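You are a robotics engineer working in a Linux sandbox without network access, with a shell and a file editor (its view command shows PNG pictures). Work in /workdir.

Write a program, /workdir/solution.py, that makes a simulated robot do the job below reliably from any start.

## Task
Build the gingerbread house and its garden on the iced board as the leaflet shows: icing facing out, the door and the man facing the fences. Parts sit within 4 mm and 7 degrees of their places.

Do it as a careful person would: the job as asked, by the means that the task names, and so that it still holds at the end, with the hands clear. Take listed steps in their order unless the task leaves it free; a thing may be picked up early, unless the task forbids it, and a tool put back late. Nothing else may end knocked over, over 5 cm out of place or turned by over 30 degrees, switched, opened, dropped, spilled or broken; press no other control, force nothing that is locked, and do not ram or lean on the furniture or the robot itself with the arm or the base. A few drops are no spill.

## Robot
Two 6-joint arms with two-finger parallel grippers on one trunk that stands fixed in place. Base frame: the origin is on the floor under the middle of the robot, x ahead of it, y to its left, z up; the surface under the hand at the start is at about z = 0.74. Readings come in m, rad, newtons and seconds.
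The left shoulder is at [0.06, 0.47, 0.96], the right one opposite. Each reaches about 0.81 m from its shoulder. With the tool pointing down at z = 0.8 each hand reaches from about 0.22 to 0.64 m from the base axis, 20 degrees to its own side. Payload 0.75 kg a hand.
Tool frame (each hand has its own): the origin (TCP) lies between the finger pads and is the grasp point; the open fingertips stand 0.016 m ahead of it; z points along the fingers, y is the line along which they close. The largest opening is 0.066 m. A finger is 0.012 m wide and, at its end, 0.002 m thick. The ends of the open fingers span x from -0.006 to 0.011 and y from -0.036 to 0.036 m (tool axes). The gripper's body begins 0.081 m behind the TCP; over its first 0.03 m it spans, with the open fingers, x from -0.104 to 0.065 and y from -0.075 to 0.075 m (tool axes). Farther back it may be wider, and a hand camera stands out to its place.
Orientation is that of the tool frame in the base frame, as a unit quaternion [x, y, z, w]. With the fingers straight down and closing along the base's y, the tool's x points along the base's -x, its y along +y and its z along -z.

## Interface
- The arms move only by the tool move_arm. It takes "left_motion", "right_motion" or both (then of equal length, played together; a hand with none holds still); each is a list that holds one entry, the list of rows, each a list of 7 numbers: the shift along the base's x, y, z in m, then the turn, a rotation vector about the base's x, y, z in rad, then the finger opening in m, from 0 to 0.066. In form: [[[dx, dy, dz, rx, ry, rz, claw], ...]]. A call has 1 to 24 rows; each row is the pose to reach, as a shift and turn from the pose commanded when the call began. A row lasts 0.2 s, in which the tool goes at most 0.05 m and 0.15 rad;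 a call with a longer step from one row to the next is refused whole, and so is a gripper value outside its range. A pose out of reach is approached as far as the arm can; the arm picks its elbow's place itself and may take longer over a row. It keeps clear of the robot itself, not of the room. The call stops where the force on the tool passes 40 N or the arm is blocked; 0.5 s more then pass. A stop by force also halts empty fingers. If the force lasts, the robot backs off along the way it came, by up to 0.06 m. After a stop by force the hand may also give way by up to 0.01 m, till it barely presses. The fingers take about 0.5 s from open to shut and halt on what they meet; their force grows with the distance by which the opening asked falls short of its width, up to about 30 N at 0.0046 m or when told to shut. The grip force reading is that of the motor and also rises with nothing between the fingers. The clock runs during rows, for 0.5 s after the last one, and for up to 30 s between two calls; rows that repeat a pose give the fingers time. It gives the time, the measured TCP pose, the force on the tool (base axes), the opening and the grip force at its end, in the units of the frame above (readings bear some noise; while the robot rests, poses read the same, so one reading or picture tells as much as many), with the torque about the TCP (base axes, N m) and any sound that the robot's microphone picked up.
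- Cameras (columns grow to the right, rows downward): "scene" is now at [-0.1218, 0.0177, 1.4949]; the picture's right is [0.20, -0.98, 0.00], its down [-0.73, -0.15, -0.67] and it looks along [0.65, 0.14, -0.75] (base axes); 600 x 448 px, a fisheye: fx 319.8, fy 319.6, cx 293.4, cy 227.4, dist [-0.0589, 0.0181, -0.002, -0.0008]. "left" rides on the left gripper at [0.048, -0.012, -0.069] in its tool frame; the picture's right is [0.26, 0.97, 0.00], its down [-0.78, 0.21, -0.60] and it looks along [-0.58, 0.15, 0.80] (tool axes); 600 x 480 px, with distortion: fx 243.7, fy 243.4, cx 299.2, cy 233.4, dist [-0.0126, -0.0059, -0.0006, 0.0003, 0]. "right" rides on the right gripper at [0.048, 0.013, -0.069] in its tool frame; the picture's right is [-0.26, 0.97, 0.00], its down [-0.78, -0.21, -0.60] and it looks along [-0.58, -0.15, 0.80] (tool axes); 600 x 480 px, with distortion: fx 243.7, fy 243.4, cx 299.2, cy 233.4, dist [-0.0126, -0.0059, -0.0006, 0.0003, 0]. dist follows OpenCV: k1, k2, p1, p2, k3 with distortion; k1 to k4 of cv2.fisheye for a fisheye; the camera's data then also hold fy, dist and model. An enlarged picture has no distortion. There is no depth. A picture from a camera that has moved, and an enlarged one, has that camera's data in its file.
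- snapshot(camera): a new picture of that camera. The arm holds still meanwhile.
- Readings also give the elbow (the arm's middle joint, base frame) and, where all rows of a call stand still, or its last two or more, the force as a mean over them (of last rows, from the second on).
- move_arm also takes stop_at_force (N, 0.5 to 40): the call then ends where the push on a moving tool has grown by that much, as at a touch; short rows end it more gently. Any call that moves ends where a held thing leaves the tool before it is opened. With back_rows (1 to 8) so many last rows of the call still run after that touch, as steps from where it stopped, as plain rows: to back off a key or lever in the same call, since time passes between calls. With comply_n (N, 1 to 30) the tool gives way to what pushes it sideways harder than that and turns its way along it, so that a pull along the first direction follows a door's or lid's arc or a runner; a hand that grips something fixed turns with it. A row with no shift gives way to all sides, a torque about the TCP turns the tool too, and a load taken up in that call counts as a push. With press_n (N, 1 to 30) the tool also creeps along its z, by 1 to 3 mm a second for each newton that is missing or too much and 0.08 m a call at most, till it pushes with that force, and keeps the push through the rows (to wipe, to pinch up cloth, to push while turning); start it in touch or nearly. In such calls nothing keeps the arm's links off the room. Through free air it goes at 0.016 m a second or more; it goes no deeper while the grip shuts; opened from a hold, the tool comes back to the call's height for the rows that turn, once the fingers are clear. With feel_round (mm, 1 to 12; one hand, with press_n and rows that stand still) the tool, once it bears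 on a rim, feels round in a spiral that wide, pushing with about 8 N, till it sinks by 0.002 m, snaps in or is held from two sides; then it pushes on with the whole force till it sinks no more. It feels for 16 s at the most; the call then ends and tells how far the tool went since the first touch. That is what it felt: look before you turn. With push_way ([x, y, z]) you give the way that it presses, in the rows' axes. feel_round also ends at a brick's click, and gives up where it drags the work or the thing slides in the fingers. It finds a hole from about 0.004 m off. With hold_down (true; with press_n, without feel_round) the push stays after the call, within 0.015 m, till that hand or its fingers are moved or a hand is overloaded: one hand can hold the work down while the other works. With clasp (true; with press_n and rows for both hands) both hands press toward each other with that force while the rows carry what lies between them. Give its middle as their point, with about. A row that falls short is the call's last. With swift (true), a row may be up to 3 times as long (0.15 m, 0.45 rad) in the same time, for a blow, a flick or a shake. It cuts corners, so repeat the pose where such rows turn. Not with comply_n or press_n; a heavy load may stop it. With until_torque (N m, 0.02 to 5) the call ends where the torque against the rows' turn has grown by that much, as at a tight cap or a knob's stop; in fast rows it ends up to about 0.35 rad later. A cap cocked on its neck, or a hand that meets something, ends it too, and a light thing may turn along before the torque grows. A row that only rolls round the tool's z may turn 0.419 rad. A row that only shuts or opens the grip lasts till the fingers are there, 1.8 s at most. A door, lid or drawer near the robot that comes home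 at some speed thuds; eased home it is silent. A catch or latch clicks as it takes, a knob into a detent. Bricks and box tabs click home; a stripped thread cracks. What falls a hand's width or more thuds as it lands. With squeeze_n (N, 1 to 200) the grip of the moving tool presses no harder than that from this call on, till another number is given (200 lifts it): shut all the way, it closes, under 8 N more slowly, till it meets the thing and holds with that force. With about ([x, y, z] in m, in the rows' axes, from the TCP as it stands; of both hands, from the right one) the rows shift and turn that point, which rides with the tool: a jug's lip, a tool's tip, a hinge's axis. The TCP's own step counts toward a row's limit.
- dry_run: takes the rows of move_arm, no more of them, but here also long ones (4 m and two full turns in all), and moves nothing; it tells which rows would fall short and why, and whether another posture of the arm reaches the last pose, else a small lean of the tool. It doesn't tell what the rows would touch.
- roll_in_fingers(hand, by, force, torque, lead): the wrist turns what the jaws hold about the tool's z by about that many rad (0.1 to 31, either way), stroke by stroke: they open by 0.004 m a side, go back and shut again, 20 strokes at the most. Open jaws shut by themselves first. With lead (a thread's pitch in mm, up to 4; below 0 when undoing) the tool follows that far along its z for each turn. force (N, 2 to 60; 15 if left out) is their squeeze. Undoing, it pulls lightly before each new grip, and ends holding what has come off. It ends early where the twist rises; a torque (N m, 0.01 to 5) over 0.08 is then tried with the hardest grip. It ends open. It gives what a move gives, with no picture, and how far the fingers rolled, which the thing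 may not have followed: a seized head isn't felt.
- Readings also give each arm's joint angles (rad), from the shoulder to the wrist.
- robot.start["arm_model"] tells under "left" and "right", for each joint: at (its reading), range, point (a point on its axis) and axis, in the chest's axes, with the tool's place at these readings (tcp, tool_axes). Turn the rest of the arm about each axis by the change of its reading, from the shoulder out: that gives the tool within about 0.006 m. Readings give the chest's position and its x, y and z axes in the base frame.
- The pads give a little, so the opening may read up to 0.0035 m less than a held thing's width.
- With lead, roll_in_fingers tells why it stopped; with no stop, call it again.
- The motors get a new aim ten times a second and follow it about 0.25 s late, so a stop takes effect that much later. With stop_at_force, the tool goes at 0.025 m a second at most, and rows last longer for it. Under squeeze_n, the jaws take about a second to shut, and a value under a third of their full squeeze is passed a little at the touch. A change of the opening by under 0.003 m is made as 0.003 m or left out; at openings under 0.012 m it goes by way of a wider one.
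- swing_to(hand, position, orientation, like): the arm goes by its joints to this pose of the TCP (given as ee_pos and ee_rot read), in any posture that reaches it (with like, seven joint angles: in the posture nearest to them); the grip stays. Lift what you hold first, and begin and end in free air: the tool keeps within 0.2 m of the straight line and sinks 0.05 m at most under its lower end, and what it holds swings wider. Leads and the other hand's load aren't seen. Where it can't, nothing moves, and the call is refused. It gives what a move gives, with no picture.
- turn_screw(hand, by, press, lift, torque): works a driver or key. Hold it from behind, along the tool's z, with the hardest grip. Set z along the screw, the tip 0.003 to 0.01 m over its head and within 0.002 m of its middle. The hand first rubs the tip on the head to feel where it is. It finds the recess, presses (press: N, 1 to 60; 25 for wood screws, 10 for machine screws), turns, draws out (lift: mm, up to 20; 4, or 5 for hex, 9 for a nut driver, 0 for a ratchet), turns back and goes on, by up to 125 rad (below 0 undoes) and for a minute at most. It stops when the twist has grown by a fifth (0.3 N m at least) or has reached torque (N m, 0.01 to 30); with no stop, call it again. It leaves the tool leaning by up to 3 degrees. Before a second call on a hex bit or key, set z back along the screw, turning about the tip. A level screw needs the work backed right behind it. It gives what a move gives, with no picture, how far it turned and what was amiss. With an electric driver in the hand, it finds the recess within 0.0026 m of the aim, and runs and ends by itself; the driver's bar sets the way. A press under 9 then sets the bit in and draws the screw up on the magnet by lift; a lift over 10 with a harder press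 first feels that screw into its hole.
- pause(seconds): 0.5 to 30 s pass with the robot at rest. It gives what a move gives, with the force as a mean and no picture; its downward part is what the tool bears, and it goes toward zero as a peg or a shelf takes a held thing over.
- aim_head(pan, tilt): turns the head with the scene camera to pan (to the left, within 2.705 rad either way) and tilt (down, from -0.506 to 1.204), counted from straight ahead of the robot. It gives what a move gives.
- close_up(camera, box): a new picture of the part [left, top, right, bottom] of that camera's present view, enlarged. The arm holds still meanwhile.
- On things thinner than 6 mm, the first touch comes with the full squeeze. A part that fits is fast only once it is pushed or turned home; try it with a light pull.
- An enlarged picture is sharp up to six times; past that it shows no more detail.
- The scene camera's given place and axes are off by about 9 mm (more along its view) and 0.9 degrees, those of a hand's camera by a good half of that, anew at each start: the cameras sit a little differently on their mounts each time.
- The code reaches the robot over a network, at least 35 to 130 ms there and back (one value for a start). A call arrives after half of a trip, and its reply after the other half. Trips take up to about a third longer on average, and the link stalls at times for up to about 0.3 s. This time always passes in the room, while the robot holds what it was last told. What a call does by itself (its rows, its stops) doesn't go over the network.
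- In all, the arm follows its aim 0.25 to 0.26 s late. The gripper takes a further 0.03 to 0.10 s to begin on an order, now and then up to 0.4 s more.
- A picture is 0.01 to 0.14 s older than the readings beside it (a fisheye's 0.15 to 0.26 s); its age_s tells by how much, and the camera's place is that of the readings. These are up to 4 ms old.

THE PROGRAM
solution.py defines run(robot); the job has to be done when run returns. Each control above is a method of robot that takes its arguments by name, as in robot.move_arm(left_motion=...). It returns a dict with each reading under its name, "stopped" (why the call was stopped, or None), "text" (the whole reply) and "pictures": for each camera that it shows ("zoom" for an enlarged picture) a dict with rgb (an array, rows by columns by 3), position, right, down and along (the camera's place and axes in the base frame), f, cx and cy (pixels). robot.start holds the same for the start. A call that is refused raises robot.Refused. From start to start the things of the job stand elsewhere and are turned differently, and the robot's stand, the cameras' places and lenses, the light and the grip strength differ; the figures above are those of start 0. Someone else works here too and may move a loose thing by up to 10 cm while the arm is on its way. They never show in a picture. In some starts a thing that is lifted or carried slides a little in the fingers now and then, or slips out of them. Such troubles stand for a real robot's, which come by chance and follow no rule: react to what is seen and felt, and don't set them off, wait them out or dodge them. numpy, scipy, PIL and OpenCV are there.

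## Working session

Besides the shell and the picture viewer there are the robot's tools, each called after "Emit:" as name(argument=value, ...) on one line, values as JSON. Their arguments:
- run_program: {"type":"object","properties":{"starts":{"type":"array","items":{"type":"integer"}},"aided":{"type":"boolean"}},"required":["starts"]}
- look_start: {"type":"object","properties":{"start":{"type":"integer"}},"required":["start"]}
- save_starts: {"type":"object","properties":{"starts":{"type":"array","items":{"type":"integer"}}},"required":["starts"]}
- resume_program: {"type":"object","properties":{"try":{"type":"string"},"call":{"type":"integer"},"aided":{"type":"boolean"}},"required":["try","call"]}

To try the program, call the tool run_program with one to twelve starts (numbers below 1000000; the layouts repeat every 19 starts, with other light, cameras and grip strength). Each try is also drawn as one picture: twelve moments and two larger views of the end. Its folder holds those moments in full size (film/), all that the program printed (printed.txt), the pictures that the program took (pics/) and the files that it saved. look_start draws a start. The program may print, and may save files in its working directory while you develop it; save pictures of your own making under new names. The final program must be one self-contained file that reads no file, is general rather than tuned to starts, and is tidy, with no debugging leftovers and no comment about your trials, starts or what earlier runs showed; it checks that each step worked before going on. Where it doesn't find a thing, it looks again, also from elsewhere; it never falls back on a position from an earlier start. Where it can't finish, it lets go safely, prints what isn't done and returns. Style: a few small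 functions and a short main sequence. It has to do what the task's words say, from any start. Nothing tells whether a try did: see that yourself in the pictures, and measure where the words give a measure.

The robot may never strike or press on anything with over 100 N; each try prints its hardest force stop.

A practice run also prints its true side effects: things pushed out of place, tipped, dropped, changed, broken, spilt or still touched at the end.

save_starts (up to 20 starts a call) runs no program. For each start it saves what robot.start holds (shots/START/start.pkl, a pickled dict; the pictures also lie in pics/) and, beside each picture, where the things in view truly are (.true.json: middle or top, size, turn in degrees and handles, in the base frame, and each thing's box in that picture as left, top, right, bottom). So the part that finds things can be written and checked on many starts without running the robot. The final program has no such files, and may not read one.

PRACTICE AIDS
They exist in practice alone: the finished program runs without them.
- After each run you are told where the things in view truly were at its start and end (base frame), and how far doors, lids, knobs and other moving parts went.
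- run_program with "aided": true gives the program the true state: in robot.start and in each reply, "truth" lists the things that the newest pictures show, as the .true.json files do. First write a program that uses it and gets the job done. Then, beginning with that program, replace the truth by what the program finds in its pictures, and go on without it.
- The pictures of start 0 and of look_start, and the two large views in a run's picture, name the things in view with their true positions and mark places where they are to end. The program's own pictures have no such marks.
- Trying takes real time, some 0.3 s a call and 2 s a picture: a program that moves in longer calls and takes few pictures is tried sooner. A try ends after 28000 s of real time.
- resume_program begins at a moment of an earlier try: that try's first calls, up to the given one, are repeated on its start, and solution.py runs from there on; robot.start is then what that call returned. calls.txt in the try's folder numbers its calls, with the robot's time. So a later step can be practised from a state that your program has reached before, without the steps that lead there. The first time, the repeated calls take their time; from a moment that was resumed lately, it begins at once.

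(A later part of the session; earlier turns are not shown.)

View /workdir/pics/m.png

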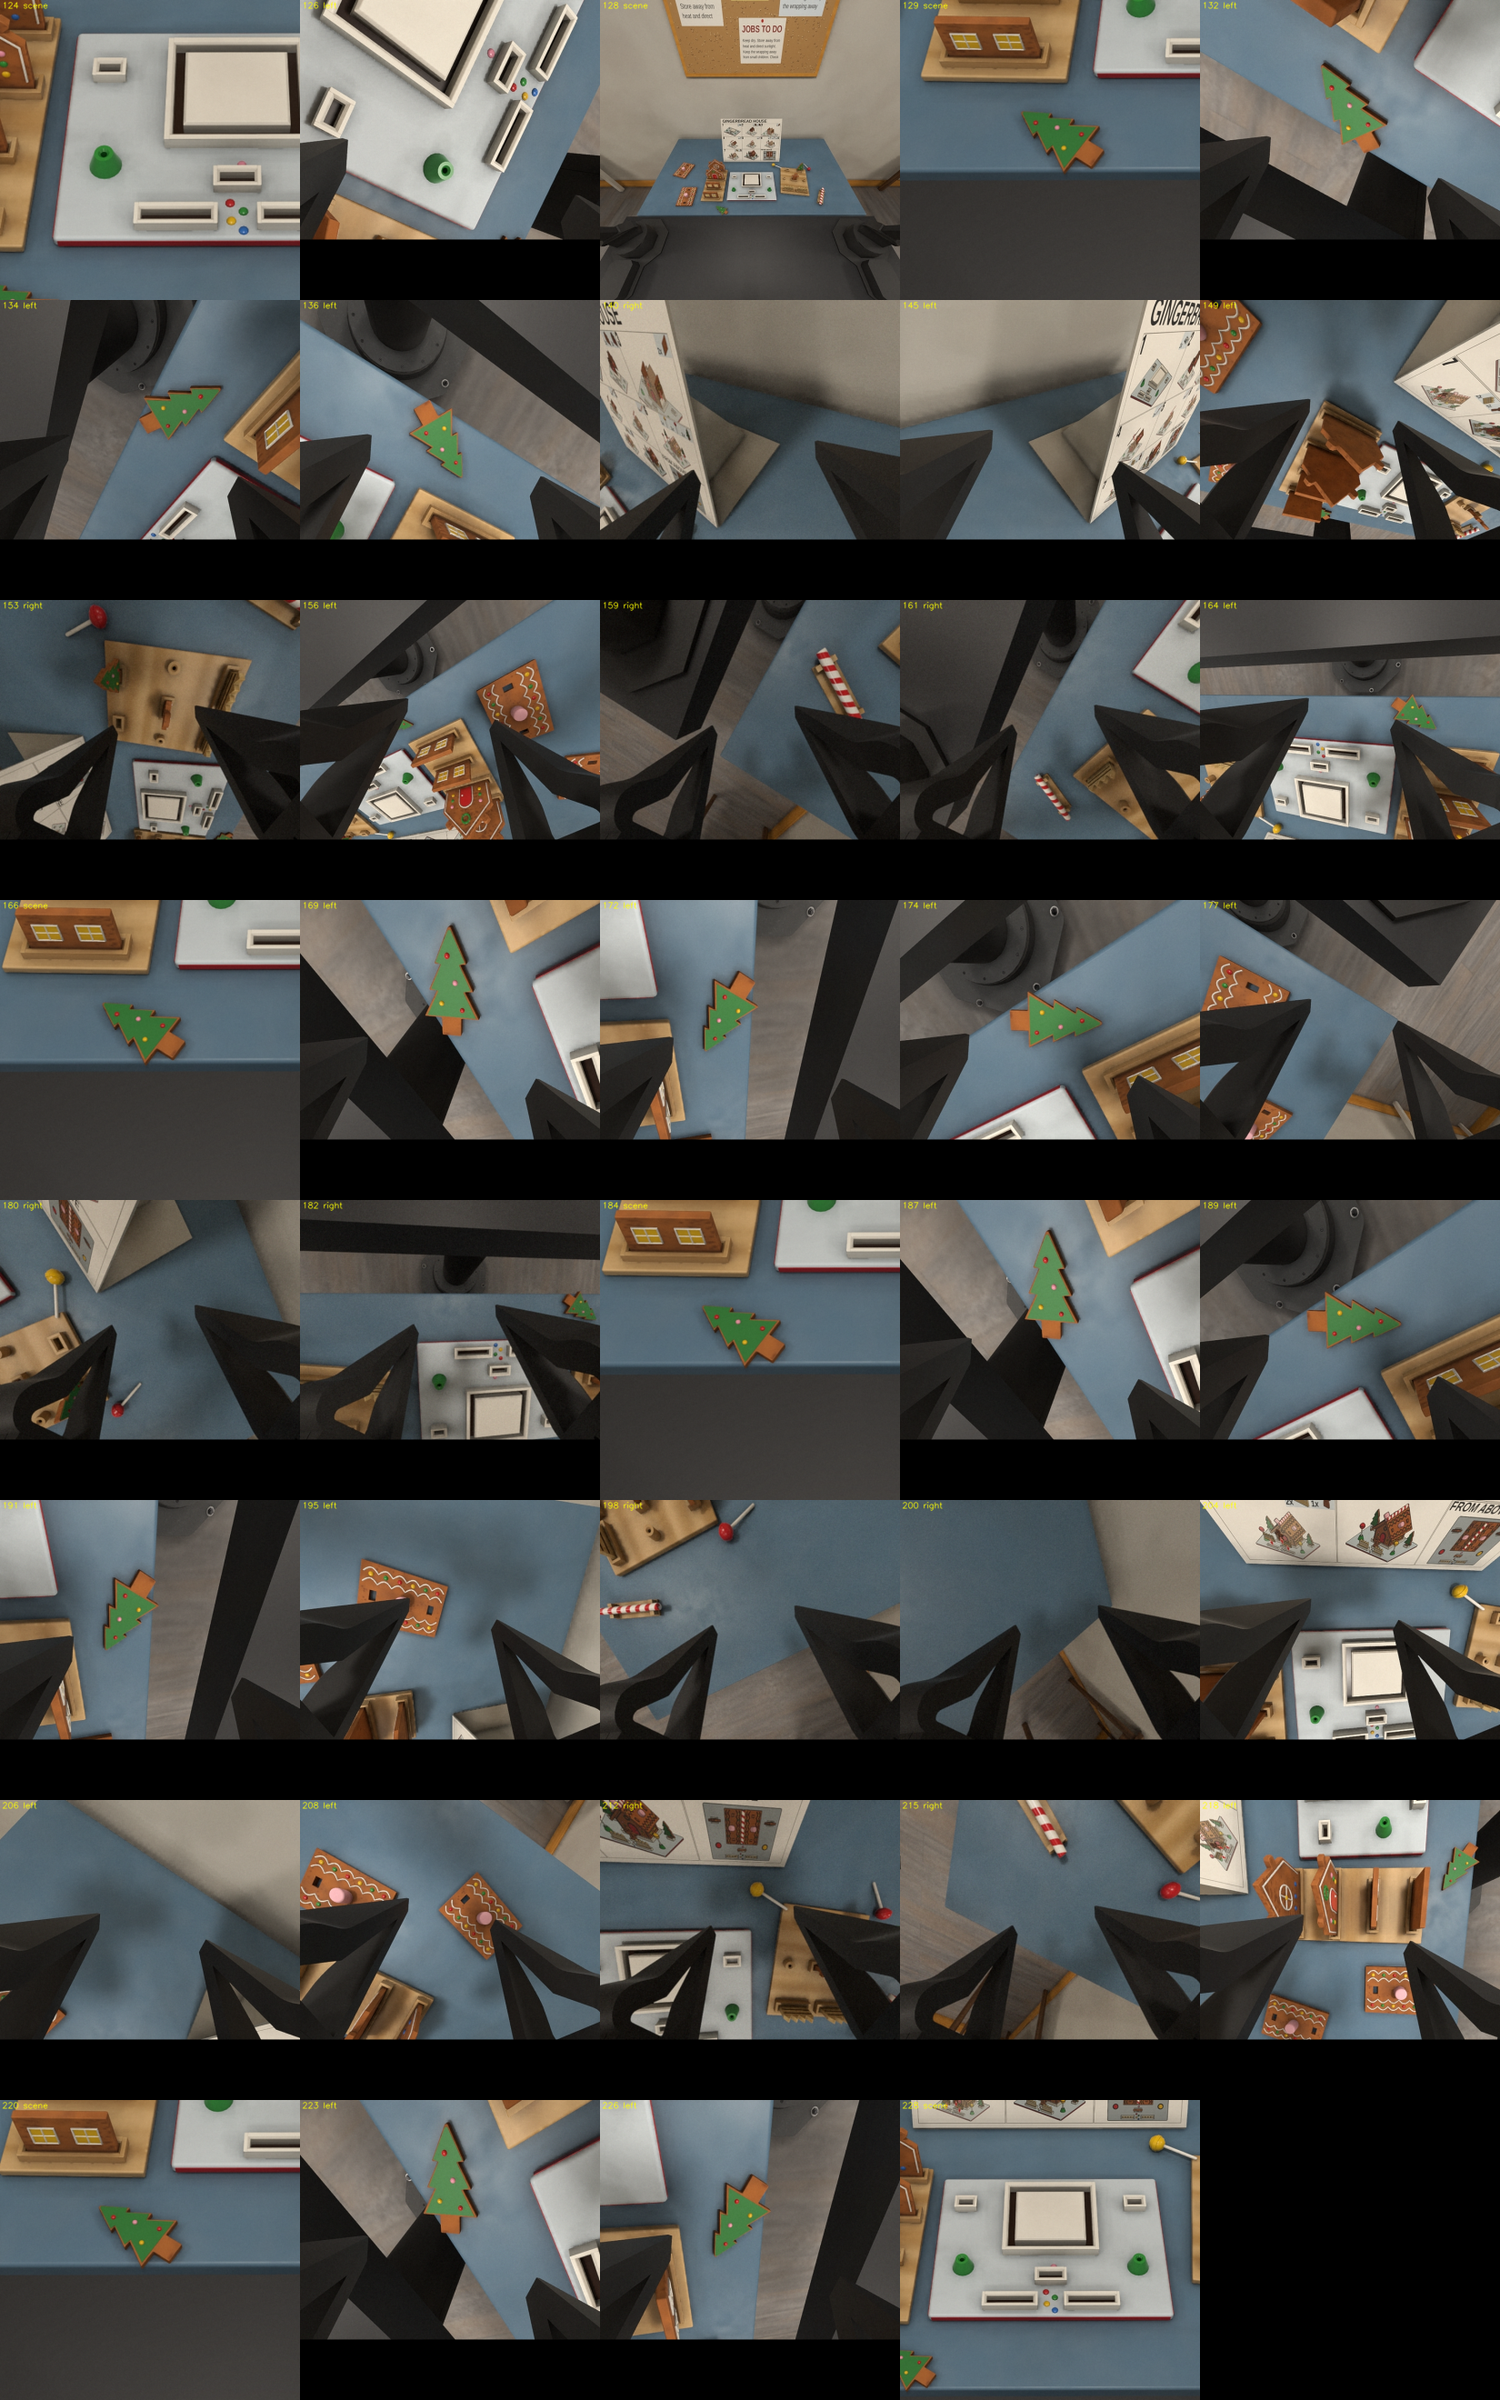

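```bash
cd /workdir; cat src/c_eye.py
```

```text
# ---------------------------------------------------------------- matching solids to a picture

GRAIN = 0.5 * MM  # the models are no finer than this, however near a camera comes
Match = namedtuple('Match', 'twist information pull share count size length')


def tint(colours):
    """Hue and saturation in two numbers that hardly change with shade, and the brightness."""
    c = np.asarray(colours, np.float32) + np.float32(12)
    total = c[..., 0] + c[..., 1] + c[..., 2]
    return (c[..., 0] - c[..., 1]) / total, (c[..., 1] - c[..., 2]) / total, total


def alike(seen, colours):
    """How well colours match, from 0 to 1."""
    (a, b, light), (a0, b0, light0) = tint(seen), tint(colours)
    variance = np.maximum(0.06 ** 2, 0.27 ** 2 * (a0 ** 2 + b0 ** 2))
    return np.exp(-((a - a0) ** 2 + (b - b0) ** 2) / (2 * variance) - np.log(light / light0) ** 2 / (2 * 0.4 ** 2))


def tint_miss(seen, own, other):
    """How ill colours fit one side of an edge, where they may be mixed with some of the other side's."""
    (a, b, _), (a0, b0, _), (a1, b1, _) = tint(seen), tint(own[:, None]), tint((0.6 * own + 0.4 * other)[:, None])
    da, db = a1 - a0, b1 - b0
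    t = np.clip(((a - a0) * da + (b - b0) * db) / (da * da + db * db + 1e-6), -0.3, 1)
    return ((a - a0 - t * da) ** 2 + (b - b0 - t * db) ** 2) / (2 * 0.07 ** 2)


def without_stripes(colours):
    """Makes red count as white."""
    red = np.clip(colours @ np.float32([1, -3, 2]), 0, np.maximum(colours[..., 0] - colours[..., 1], 0))
    return colours + red[..., None] * np.float32([0, 1, 1])


def render(solids, eye, rays):
    """The depth, the shaded colour and the plain colour that solids (solid, pose) give along rays from the eye."""
    depth, shade, paint = np.full(len(rays), 9.0), np.ones(len(rays)), np.tile(np.array(WALL, float), (len(rays), 1))
    for solid, T in solids:
        d, normal, colour = solid.cast(apply(inv(T), eye), rays @ T[:3, :3])
        hit = d < depth
        depth[hit], shade[hit], paint[hit] = d[hit], 0.65 + 0.7 * (normal[hit] @ T[2, :3]).clip(-0.2, 0.5), colour[hit]
    return depth, shade[:, None] * paint, paint


class View:
    """An undistorted picture. T is the camera's pose; solids (owner: solid, pose) is what is expected in it."""

    def __init__(self, picture, camera, arms):
        self.camera, self.T, self.solids = camera, camera.T, {}
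        self.postures = [(arm, arm.q, arm.gap) for arm in arms]
        self.f, self.c = picture['f'], np.array([picture['cx'], picture['cy']])
        self.image = picture['rgb'].astype(np.float32)
        self.size = np.array(self.image.shape[1::-1])
        self.blurred, self.gain = {}, np.ones(3)

    def grid(self, step):
        return np.stack(np.meshgrid(*(np.arange(0.0, n, step) for n in self.size)), -1)

    def project(self, points):
        return points[..., :2] / np.maximum(points[..., 2:], 1e-3) * self.f + self.c

    def rays(self, pixels):
        return np.concatenate([(pixels - self.c) / self.f, np.ones((*pixels.shape[:-1], 1))], -1) @ self.T[:3, :3].T

    def ground(self, pixels, height=0.0):
        """The points at this height over the table that show at these pixels."""
        rays = self.rays(pixels)
        return self.T[:3, 3] + rays * (TABLE + height - self.T[2, 3]) / np.minimum(rays[..., 2:], -0.05)

    def read(self, pixels, blur):
        """The picture's colours at these pixels, free of the camera's colour cast."""
        if blur not in self.blurred:
            self.blurred[blur] = cv2.GaussianBlur(self.image, (0, 0), blur)
        found = cv2.remap(self.blurred[blur], pixels.astype(np.float32), None, cv2.INTER_LINEAR,
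                          borderMode=cv2.BORDER_REPLICATE)
        return found / self.gain.astype(np.float32)

    def expect(self, pixels):
        layers = render(self.solids.values(), self.T[:3, 3], self.rays(pixels.reshape(-1, 2)))
        return [layer.reshape(pixels.shape[:-1] + layer.shape[1:]) for layer in layers]

    def balance(self):
        """Finds the camera's brightness and colour cast from the things that fill this and its earlier pictures."""
        pixels = self.grid(16)
        (depth, colour, _), seen = self.expect(pixels), self.read(pixels, 1.5) * self.gain
        ratio = np.log((seen + 1) / (colour + 1))[(depth < 9) & (colour.max(-1) > 70) & (seen.max(-1) > 55)]
        if len(ratio) > 50:
            self.camera.gains.append(np.exp(np.median(ratio - ratio[:, 1:2], 0) + np.median(ratio[:, 1])))
        self.gain = np.median(self.camera.gains[-9:], 0)


class Outline:
    """Marks on the edges that a thing shows at the pose T: their pixels and normals, the colours on both sides,
    and how they move with a twist of the thing, in the camera's frame (drift) and in the picture (flow)."""

    def __init__(self, view, thing, T, most):
        self.view, self.kind = view, thing.kind
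        solid = view.solids[thing][0]
        view.solids[thing] = solid, T
        local = inv(view.T) @ T
        ends = solid.lines(inv(local)[:3, 3])
        a, b = (apply(local, solid.corners[ends[:, k]]) for k in (0, 1))
        length = norm(b - a) * view.f / np.maximum(np.minimum(a[:, 2], b[:, 2]), 0.05)
        total = np.cumsum(length)
        run = np.arange(1, total[-1], spacing := max(3.0, total[-1] / 6000))
        edge = np.searchsorted(total, run)
        points = b[edge] + ((total[edge] - run) / length[edge])[:, None] * (a - b)[edge]
        pixels = view.project(points)
        normals = unit(view.project(points + 1e-3 * (b - a)[edge]) - pixels)[:, ::-1] * (1, -1)
        normals *= np.maximum(1, GRAIN * view.f / points[:, 2:].clip(0.05))
        keep = np.flatnonzero((points[:, 2] > 0.02) & np.all((pixels > 4) & (pixels < view.size - 5), 1))
        keep = keep[::(stride := len(keep) // (4 * most) + 1)]
        keep = keep[view.expect(pixels[keep])[0] > points[keep, 2] - 0.4 * MM]
        across = np.array([[-1], [1]]) * normals[keep, None]
        depths, sides, paints = view.expect(pixels[keep, None] + 0.8 * across)
        crowded = norm(view.expect(pixels[keep, None] + 2.2 * across)[2] - paints).max(1) > 35
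        if len(keep):  # where the background isn't as expected, it is taken as it is seen
            seen = view.read(pixels[keep, None] + 5 * across, 1.5)
            strange = (depths > points[keep, 2:] + 15 * MM) & (np.maximum(alike(seen, sides), alike(seen, sides[:, ::-1])) < 0.3)
            sides[strange] = paints[strange] = seen[strange]
        pale = (np.ptp(paints, axis=2) < 30).all(1) & (paints.min((1, 2)) > 100) & (self.kind in LOLLIES)
        strong = np.flatnonzero(((norm(sides[:, 1] - sides[:, 0]) > 35) | pale) & ~crowded)
        self.length = spacing * stride * points[keep[strong], 2].sum() / view.f
        strong = strong[np.linspace(0, len(strong) - 1, min(most, len(strong))).astype(int)]
        self.pixels, self.normals, self.sides = pixels[keep[strong]], normals[keep[strong]], sides[strong]
        loose = self.kind is not None and not self.kind.steady  # beside a part's outline, either side may be in shadow
        shadows = np.where(loose & (np.ptp(depths[strong], axis=1) > MM)[:, None, None], [(1, 1), (0.4, 1), (1, 0.4)], 1)
        self.wanted = np.diff(shadows[..., None] * self.sides[:, None], axis=2)[:, :, 0].astype(np.float32)
        self.pale = pale[strong, None]  # a white stick may show lighter or darker than a pale ground
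        self.trust = np.where(norm(paints[strong, 1] - paints[strong, 0]) > 35, 1, 0.3)  # shade alone is a poor guide
        self.span = norm(self.normals) * points[keep[strong], 2] / view.f
        self.points = apply(inv(local), points[keep[strong]])
        self.move(T)

    def move(self, T):
        local = inv(self.view.T) @ T
        self.seen = p = apply(local, self.points)
        self.pixels = self.view.project(p)
        shift = np.broadcast_to(local[:3, :3], (len(p), 3, 3))
        self.drift = np.concatenate([shift, np.cross(self.points[:, None], shift)], 2)
        self.flow = (self.drift[:, :2] - p[:, :2, None] / p[:, 2:, None] * self.drift[:, 2:]) * self.view.f / p[:, 2:, None]

    def likeness(self, pixels, blur):
        """For each mark (rows) at each of the pixels tried for it (columns): the step in colour, and its worth from 0 to 1."""
        seen = [self.view.read(pixels + s * (1.0 + blur) * self.normals[:, None], blur) for s in (-1, 1)]
        if self.kind is CANDY:
            seen = [without_stripes(colours) for colours in seen]
        step = ((seen[1] - seen[0]) @ unit(self.wanted).astype(np.float32).swapaxes(1, 2)).max(2)
        if self.pale.any():
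            step = np.where(self.pale, norm(seen[1] - seen[0]), step)
        miss = sum(tint_miss(seen[k], self.sides[:, k], self.sides[:, 1 - k]) for k in (0, 1)) if self.kind else 0
        return step, np.clip(step / np.where(self.pale, 35, 0.45 * norm(self.wanted[:, :1])), 0, 1) * np.exp(-miss)

    def edges(self, reach):
        """Each mark's three likeliest edges along its normal: their offsets, in lengths of the normal, and their worth."""
        t = np.arange(-reach - 1, reach + 2.0)
        step, worth = self.likeness(self.pixels[:, None] + t[:, None] * self.normals[:, None], 0.6)
        left, mid, right = step[:, :-2], step[:, 1:-1], step[:, 2:]
        worth = np.where((mid > left) & (mid >= right) & (mid > 9), worth[:, 1:-1], 0)
        offsets = t[1:-1] + np.clip(0.5 * (left - right) / np.minimum(left - 2 * mid + right, -1e-6), -0.5, 0.5)
        order = np.argsort(-worth, axis=1)[:, :3]
        return np.take_along_axis(offsets, order, 1), np.take_along_axis(worth, order, 1)


def rough_fit(outline, prior):
    """Slides an outline over the picture as far as the prior allows, coarse to fine; returns the best twist."""
    root = np.linalg.cholesky(prior)
    _, sizes, modes = np.linalg.svd((outline.flow @ root).reshape(-1, 6) / np.sqrt(len(outline.flow)), full_matrices=False)
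    moves = (outline.drift @ root @ modes.T).transpose(0, 2, 1).astype(np.float32)

    def value_of(guesses, blur):
        pixels = outline.view.project(outline.seen[:, None].astype(np.float32) + guesses.astype(np.float32) @ moves)
        return outline.trust @ outline.likeness(pixels, blur)[1] * (1 - 0.012 * (guesses ** 2).sum(1))

    def search(start, free, reach, blur):
        steps = [np.arange(-(n := int(min(reach, 3.3 * s) / (1.3 * blur))), n + 1) * 1.3 * blur / s if k in free else [0]
                 for k, s in enumerate(sizes + 1e-9)]
        guesses = start + np.array(list(itertools.product(*steps)))
        guesses = guesses[norm(guesses) < max(3.6, norm(start) + 0.5)]
        return guesses, np.concatenate([value_of(batch, blur) for batch in np.array_split(guesses, len(guesses) // 2000 + 1)])

    coarse = int(np.clip(sizes[0] / 5, 1, 8))
    guesses, worth = search(np.zeros(6), (0, 1, 2) if sizes[2] > 1.5 * coarse else (0, 1), 30 * coarse, coarse)
    rivals = []
    while len(rivals) < 4 and (worth.max() > 0 or not rivals):
        best = guesses[worth.argmax()] if rivals else np.zeros(6)
        worth[norm((guesses - best) * sizes) < 3 * coarse] = 0
        for blur in sorted({coarse, (coarse + 1) // 2, (coarse + 3) // 4, 1}, reverse=True):
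            for free in (0, 1, 2), (3, 4, 5), (0, 1, 2):
                near, value = search(best, free, 4 * blur, blur)
                best = near[value.argmax()]
        rivals.append((value.max(), tuple(best)))
    return root @ modes.T @ max(rivals)[1]


def fit(view, thing, T, prior, guess=HERE):
    """Fits a thing to the picture, from a guess of how it has moved from T. The match holds the twist from T, the
    information about it and its pull, the share of the marks that were found, their number, and the outline's size in pixels.
    A seventh unknown is how far the blur shifts all edges toward their darker sides."""
    outline, stiffness = Outline(view, thing, T @ guess, 160), block_diag(inv(prior), 1 / 0.6 ** 2)
    x = rough = np.r_[twist_of(guess @ nudge(rough_fit(outline, prior))) if len(outline.points) >= 15 else np.zeros(6), 0]
    for reach, widths in (8, (4, 3, 2, 1.5)), (4, (1.5, 1, 0.8)), (3, (0.8, 0.7)):
        if reach > 3:
            outline = Outline(view, thing, T @ nudge(x[:6]), 450)
        if len(outline.points) < 15:
            return Match(x[:6], np.zeros((6, 6)), np.zeros(6), 0.0, len(outline.points), 0.0, 0.0)
        outline.move(T @ nudge(x[:6]))
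        lengths, darker = norm(outline.normals)[:, None], np.tanh((outline.sides[:, 0] - outline.sides[:, 1]).sum(1) / 150)
        J = np.c_[np.einsum('ij,ijk->ik', outline.normals / lengths, outline.flow), darker] / lengths
        offsets, worth = outline.edges(reach)
        offsets, change = offsets - x[6] * J[:, 6:], np.zeros(7)
        say = outline.trust / np.maximum(1, outline.trust.sum() * (1 / 70 + (0.3 * GRAIN / outline.span) ** 2))
        for width in np.repeat(widths, 2):
            miss = offsets - (J @ change)[:, None]
            weight = worth / (1 + (miss / width) ** 2) ** 2
            pick = np.arange(len(J)), weight.argmax(1)
            weighted = J.T * weight[pick] * say / max(1, width) ** 2
            information = weighted @ J
            change = np.linalg.solve(information + stiffness, weighted @ offsets[pick] - stiffness @ (x - rough))
        pull = weighted @ offsets[pick] + information @ x
        x = np.r_[twist_of(nudge(x[:6]) @ nudge(change[:6])), x[6] + change[6]]
    drop = np.c_[np.eye(6), -information[:6, 6] / (information + stiffness)[6, 6]]
    found = (np.abs(miss[pick]) < 1.3) & (worth[pick] > 0.15)
    return Match(x[:6], drop @ information[:, :6], drop @ pull, np.average(found, weights=outline.trust), len(found),
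                 norm(outline.pixels.std(0)), outline.length)


class Search:
    """Seeks a group of solids (solid, pose within the group) among the colours that nothing known explains."""

    def __init__(self, view, group, step):
        self.view, self.group, self.step, pixels = view, group, step, view.grid(step)
        self.radius = max(solid.radius for solid, _ in group)
        self.palette = 0.9 * np.unique(np.vstack([solid.colours for solid, _ in group]), axis=0)
        self.depth, expected, _ = view.expect(pixels)
        seen, leaflets = view.read(pixels, 0.4 * step), [item for item in view.solids.values() if item[0] is LEAFLET.look]
        printed = render(leaflets, view.T[:3, 3], view.rays(pixels).reshape(-1, 3))[0].reshape(self.depth.shape)
        usual = np.where(printed <= self.depth.clip(max=8), 1, alike(seen, expected))
        if any(solid is CANDY.look for solid, _ in group):
            seen = without_stripes(seen)
        self.gains = alike(seen[..., None, :], self.palette) - usual[..., None]

    def cells(self, points):
        """The rows and columns of the grid in which points show, and whether they do."""
        local = apply(inv(self.view.T), points)
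        index = (self.view.project(local) / self.step).round().astype(int)
        inside = index.clip(0, np.array(self.depth.shape[::-1]) - 1)
        u, v = inside[..., 0], inside[..., 1]
        return v, u, (u == index[..., 0]) & (v == index[..., 1]) & (self.depth[v, u] > local[..., 2] - 25 * MM)

    def explains(self, T, shifts, n):
        """How much the group explains at the pose T with each of these shifts: in all, and of what shows of it.
        It is sampled by n x n rays."""
        eye, middle = self.view.T[:3, 3], apply(T @ self.group[0][1], self.group[0][0].centre)
        across = np.linspace(-1.1, 1.1, n) * self.radius
        offsets = np.stack(np.meshgrid(across, across), -1).reshape(-1, 2) @ axes(middle - eye, self.view.T[:3, 1])[:, :2].T
        rays = middle - eye + offsets
        depth, colour, _ = render([(solid, T @ local) for solid, local in self.group], eye, rays)
        v, u, shown = self.cells((eye + rays * depth[:, None])[depth < 9] + shifts[:, None])
        gain = (self.gains[v, u, alike(colour[depth < 9, None], self.palette).argmax(1)] * shown).sum(1)
        return gain, gain / (shown.sum(1) + 3)

    def covers(self, poses):
        """How much a lone solid explains at each of many poses, as a share of its surface."""
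        points, normals, colours = self.group[0][0].skin
        sights = apply(inv(poses), self.view.T[None, :3, 3]) - points
        distances = norm(sights)
        areas = np.einsum('ijk,jk->ij', sights, normals).clip(0) * distances.mean() ** 2 / distances ** 3
        v, u, shown = self.cells(apply(poses, points))
        return (self.gains[v, u, alike(colours[:, None], self.palette).argmax(1)] * shown * areas).mean(1)

    def blobs(self, table):
        """Points on the table and on what stands on it that show a lone solid's main colours, the likeliest first."""
        shares = np.bincount(alike(self.group[0][0].skin[2][:, None], self.palette).argmax(1), minlength=len(self.palette))
        points = self.view.T[:3, 3] + self.view.rays(self.view.grid(self.step)) * (self.depth[..., None] - 8 * MM)
        gains = (self.gains.clip(0) @ shares / shares.max()) * (np.abs(points[..., 2] - TABLE) < 0.17) * (inland(table, points) > 0)
        hints = cv2.GaussianBlur(gains, (0, 0), 0.25 * self.radius * self.view.f / self.depth.clip(max=1).mean() / self.step)
        while hints.max() > 0.1:
            yield (spot := points.reshape(-1, 3)[hints.argmax()])
            hints[norm(np.cross(points - spot, unit(spot - self.view.T[:3, 3]))) < 1.3 * self.radius] = 0

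    def spots(self, table):
        """The likeliest spots on the table for a group that stands level."""
        spots = table_spots(table, self.radius / 6)
        v, u, shown = self.cells(spots + 10 * MM * Z)
        blur = 0.4 * self.radius * self.view.f / norm(spots.mean(0) - self.view.T[:3, 3]) / self.step
        hints = [cv2.GaussianBlur(gain.clip(0.2), (0, 0), blur)[v, u] * shown for gain in self.gains.transpose(2, 0, 1)]
        spots = spots[np.unique([np.argsort(-hint)[:500] for hint in hints])]
        middle = spots.mean(0)
        gain = np.max([self.explains(pose(middle) @ S, spots - middle, 26)[0] for S in SPINS], 0)
        while gain.max() > 2:
            yield (spot := spots[gain.argmax()])
            gain[norm(spots - spot) < 0.8 * self.radius] = 0

    def poses(self, spot):
        """The likeliest poses near a spot for a group that stands level."""
        def best(poses, reach, n):
            shifts = np.stack(np.meshgrid(*[np.linspace(-reach, reach, n) * self.radius] * 2, [0]), -1).reshape(-1, 3)
            found = [(T, *self.explains(T, shifts, 40)) for T in poses]
            return sorted(((gain[k], share[k], pose(shifts[k]) @ T) for T, gain, share in found for k in [gain.argmax()]),
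                          key=lambda item: -item[0])

        fine = [best(T @ turn(2, np.arange(-9, 10, 3) * DEG), 0.12, 9)[0] for *_, T in best(pose(spot) @ SPINS, 0.6, 13)[:5]]
        fine.sort(key=lambda item: -item[0])
        return [T for gain, share, T in fine[:3] if gain > 0.8 * fine[0][0] and share > 0.22]


def likely_poses(searches, kind, spot):
    """The poses near a spot, turned in any way, in which a part best explains several views."""
    def scatter(poses, count, mm, degrees):
        moves = np.tile(HERE, (len(poses), count, 1, 1))
        moves[..., :3, 3] = chance.normal(0, mm * MM, (len(poses), count, 3))
        turns = Rotation.from_rotvec(chance.normal(0, degrees * DEG, (len(poses) * count, 3)))
        moves[..., :3, :3] = turns.as_matrix().reshape(-1, count, 3, 3)
        moves[:, 0] = HERE
        guesses = (poses[:, None] @ middle @ moves @ inv(middle)).reshape(-1, 4, 4)
        guesses[:, 2, 3] += (TABLE - 3 * MM - apply(guesses, kind.core.points)[..., 2].min(1)).clip(0)
        return guesses, sum(search.covers(guesses) for search in searches)

    chance, size = np.random.default_rng(0), kind.look.radius / MM
    middle = at(z=BALL) if kind in LOLLIES else pose(kind.look.skin[0].mean(0))
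    for mm in size * np.array([0.6, 0.25, 0.1, 0.04]):
        poses, worth = scatter((pose(spot) @ inv(middle))[None], 3000, mm, 180)
        best = np.argsort(-worth)[:40]
        poses = poses[best]
        spot = np.average((poses @ middle)[:, :3, 3], 0, worth[best].clip(1e-6))
    for scale in 0.8 ** np.arange(10):
        poses[-3:] = [poses[0] @ middle @ turn(axis, np.pi) @ inv(middle) for axis in range(3)]
        guesses, worth = scatter(poses, 50, 0.12 * size * scale, 14 * scale)
        best = worth.reshape(-1, 50).argmax(1) + 50 * np.arange(len(poses))
        poses, worth = guesses[best[np.argsort(-worth[best])]], np.sort(worth[best])[::-1]
    found = []
    for T in poses[worth > max(0.8 * worth[0], 0.04)]:
        if all(angle_between(kind, T, other) > 20 * DEG for other in found):
            found.append(T)
    return found[:5]


def angle_between(kind, A, B):
    """The least angle between two poses of a part."""
    offsets = inv(A @ kind.turns) @ B
    return np.arccos((offsets[:, 2, 2] if kind.round else (np.trace(offsets, axis1=1, axis2=2) - 2) / 2).max().clip(-1, 1))


def inland(table, points):
    """How far inside the table's edge points lie."""
    sides = table.planes[np.abs(table.planes[:, 2]) < 0.5]
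    return -(points @ sides[:, :3].T + sides[:, 3]).max(-1)


def table_spots(table, spacing, margin=0.0):
    """A grid of spots on the table's top that lie `margin` inside its edge."""
    grid = [np.arange(table.low[0, k] + 0.3 * spacing, table.high[0, k], spacing) for k in (0, 1)]
    spots = np.stack(np.meshgrid(*grid, [TABLE]), -1).reshape(-1, 3)
    return spots[inland(table, spots) > margin]
```

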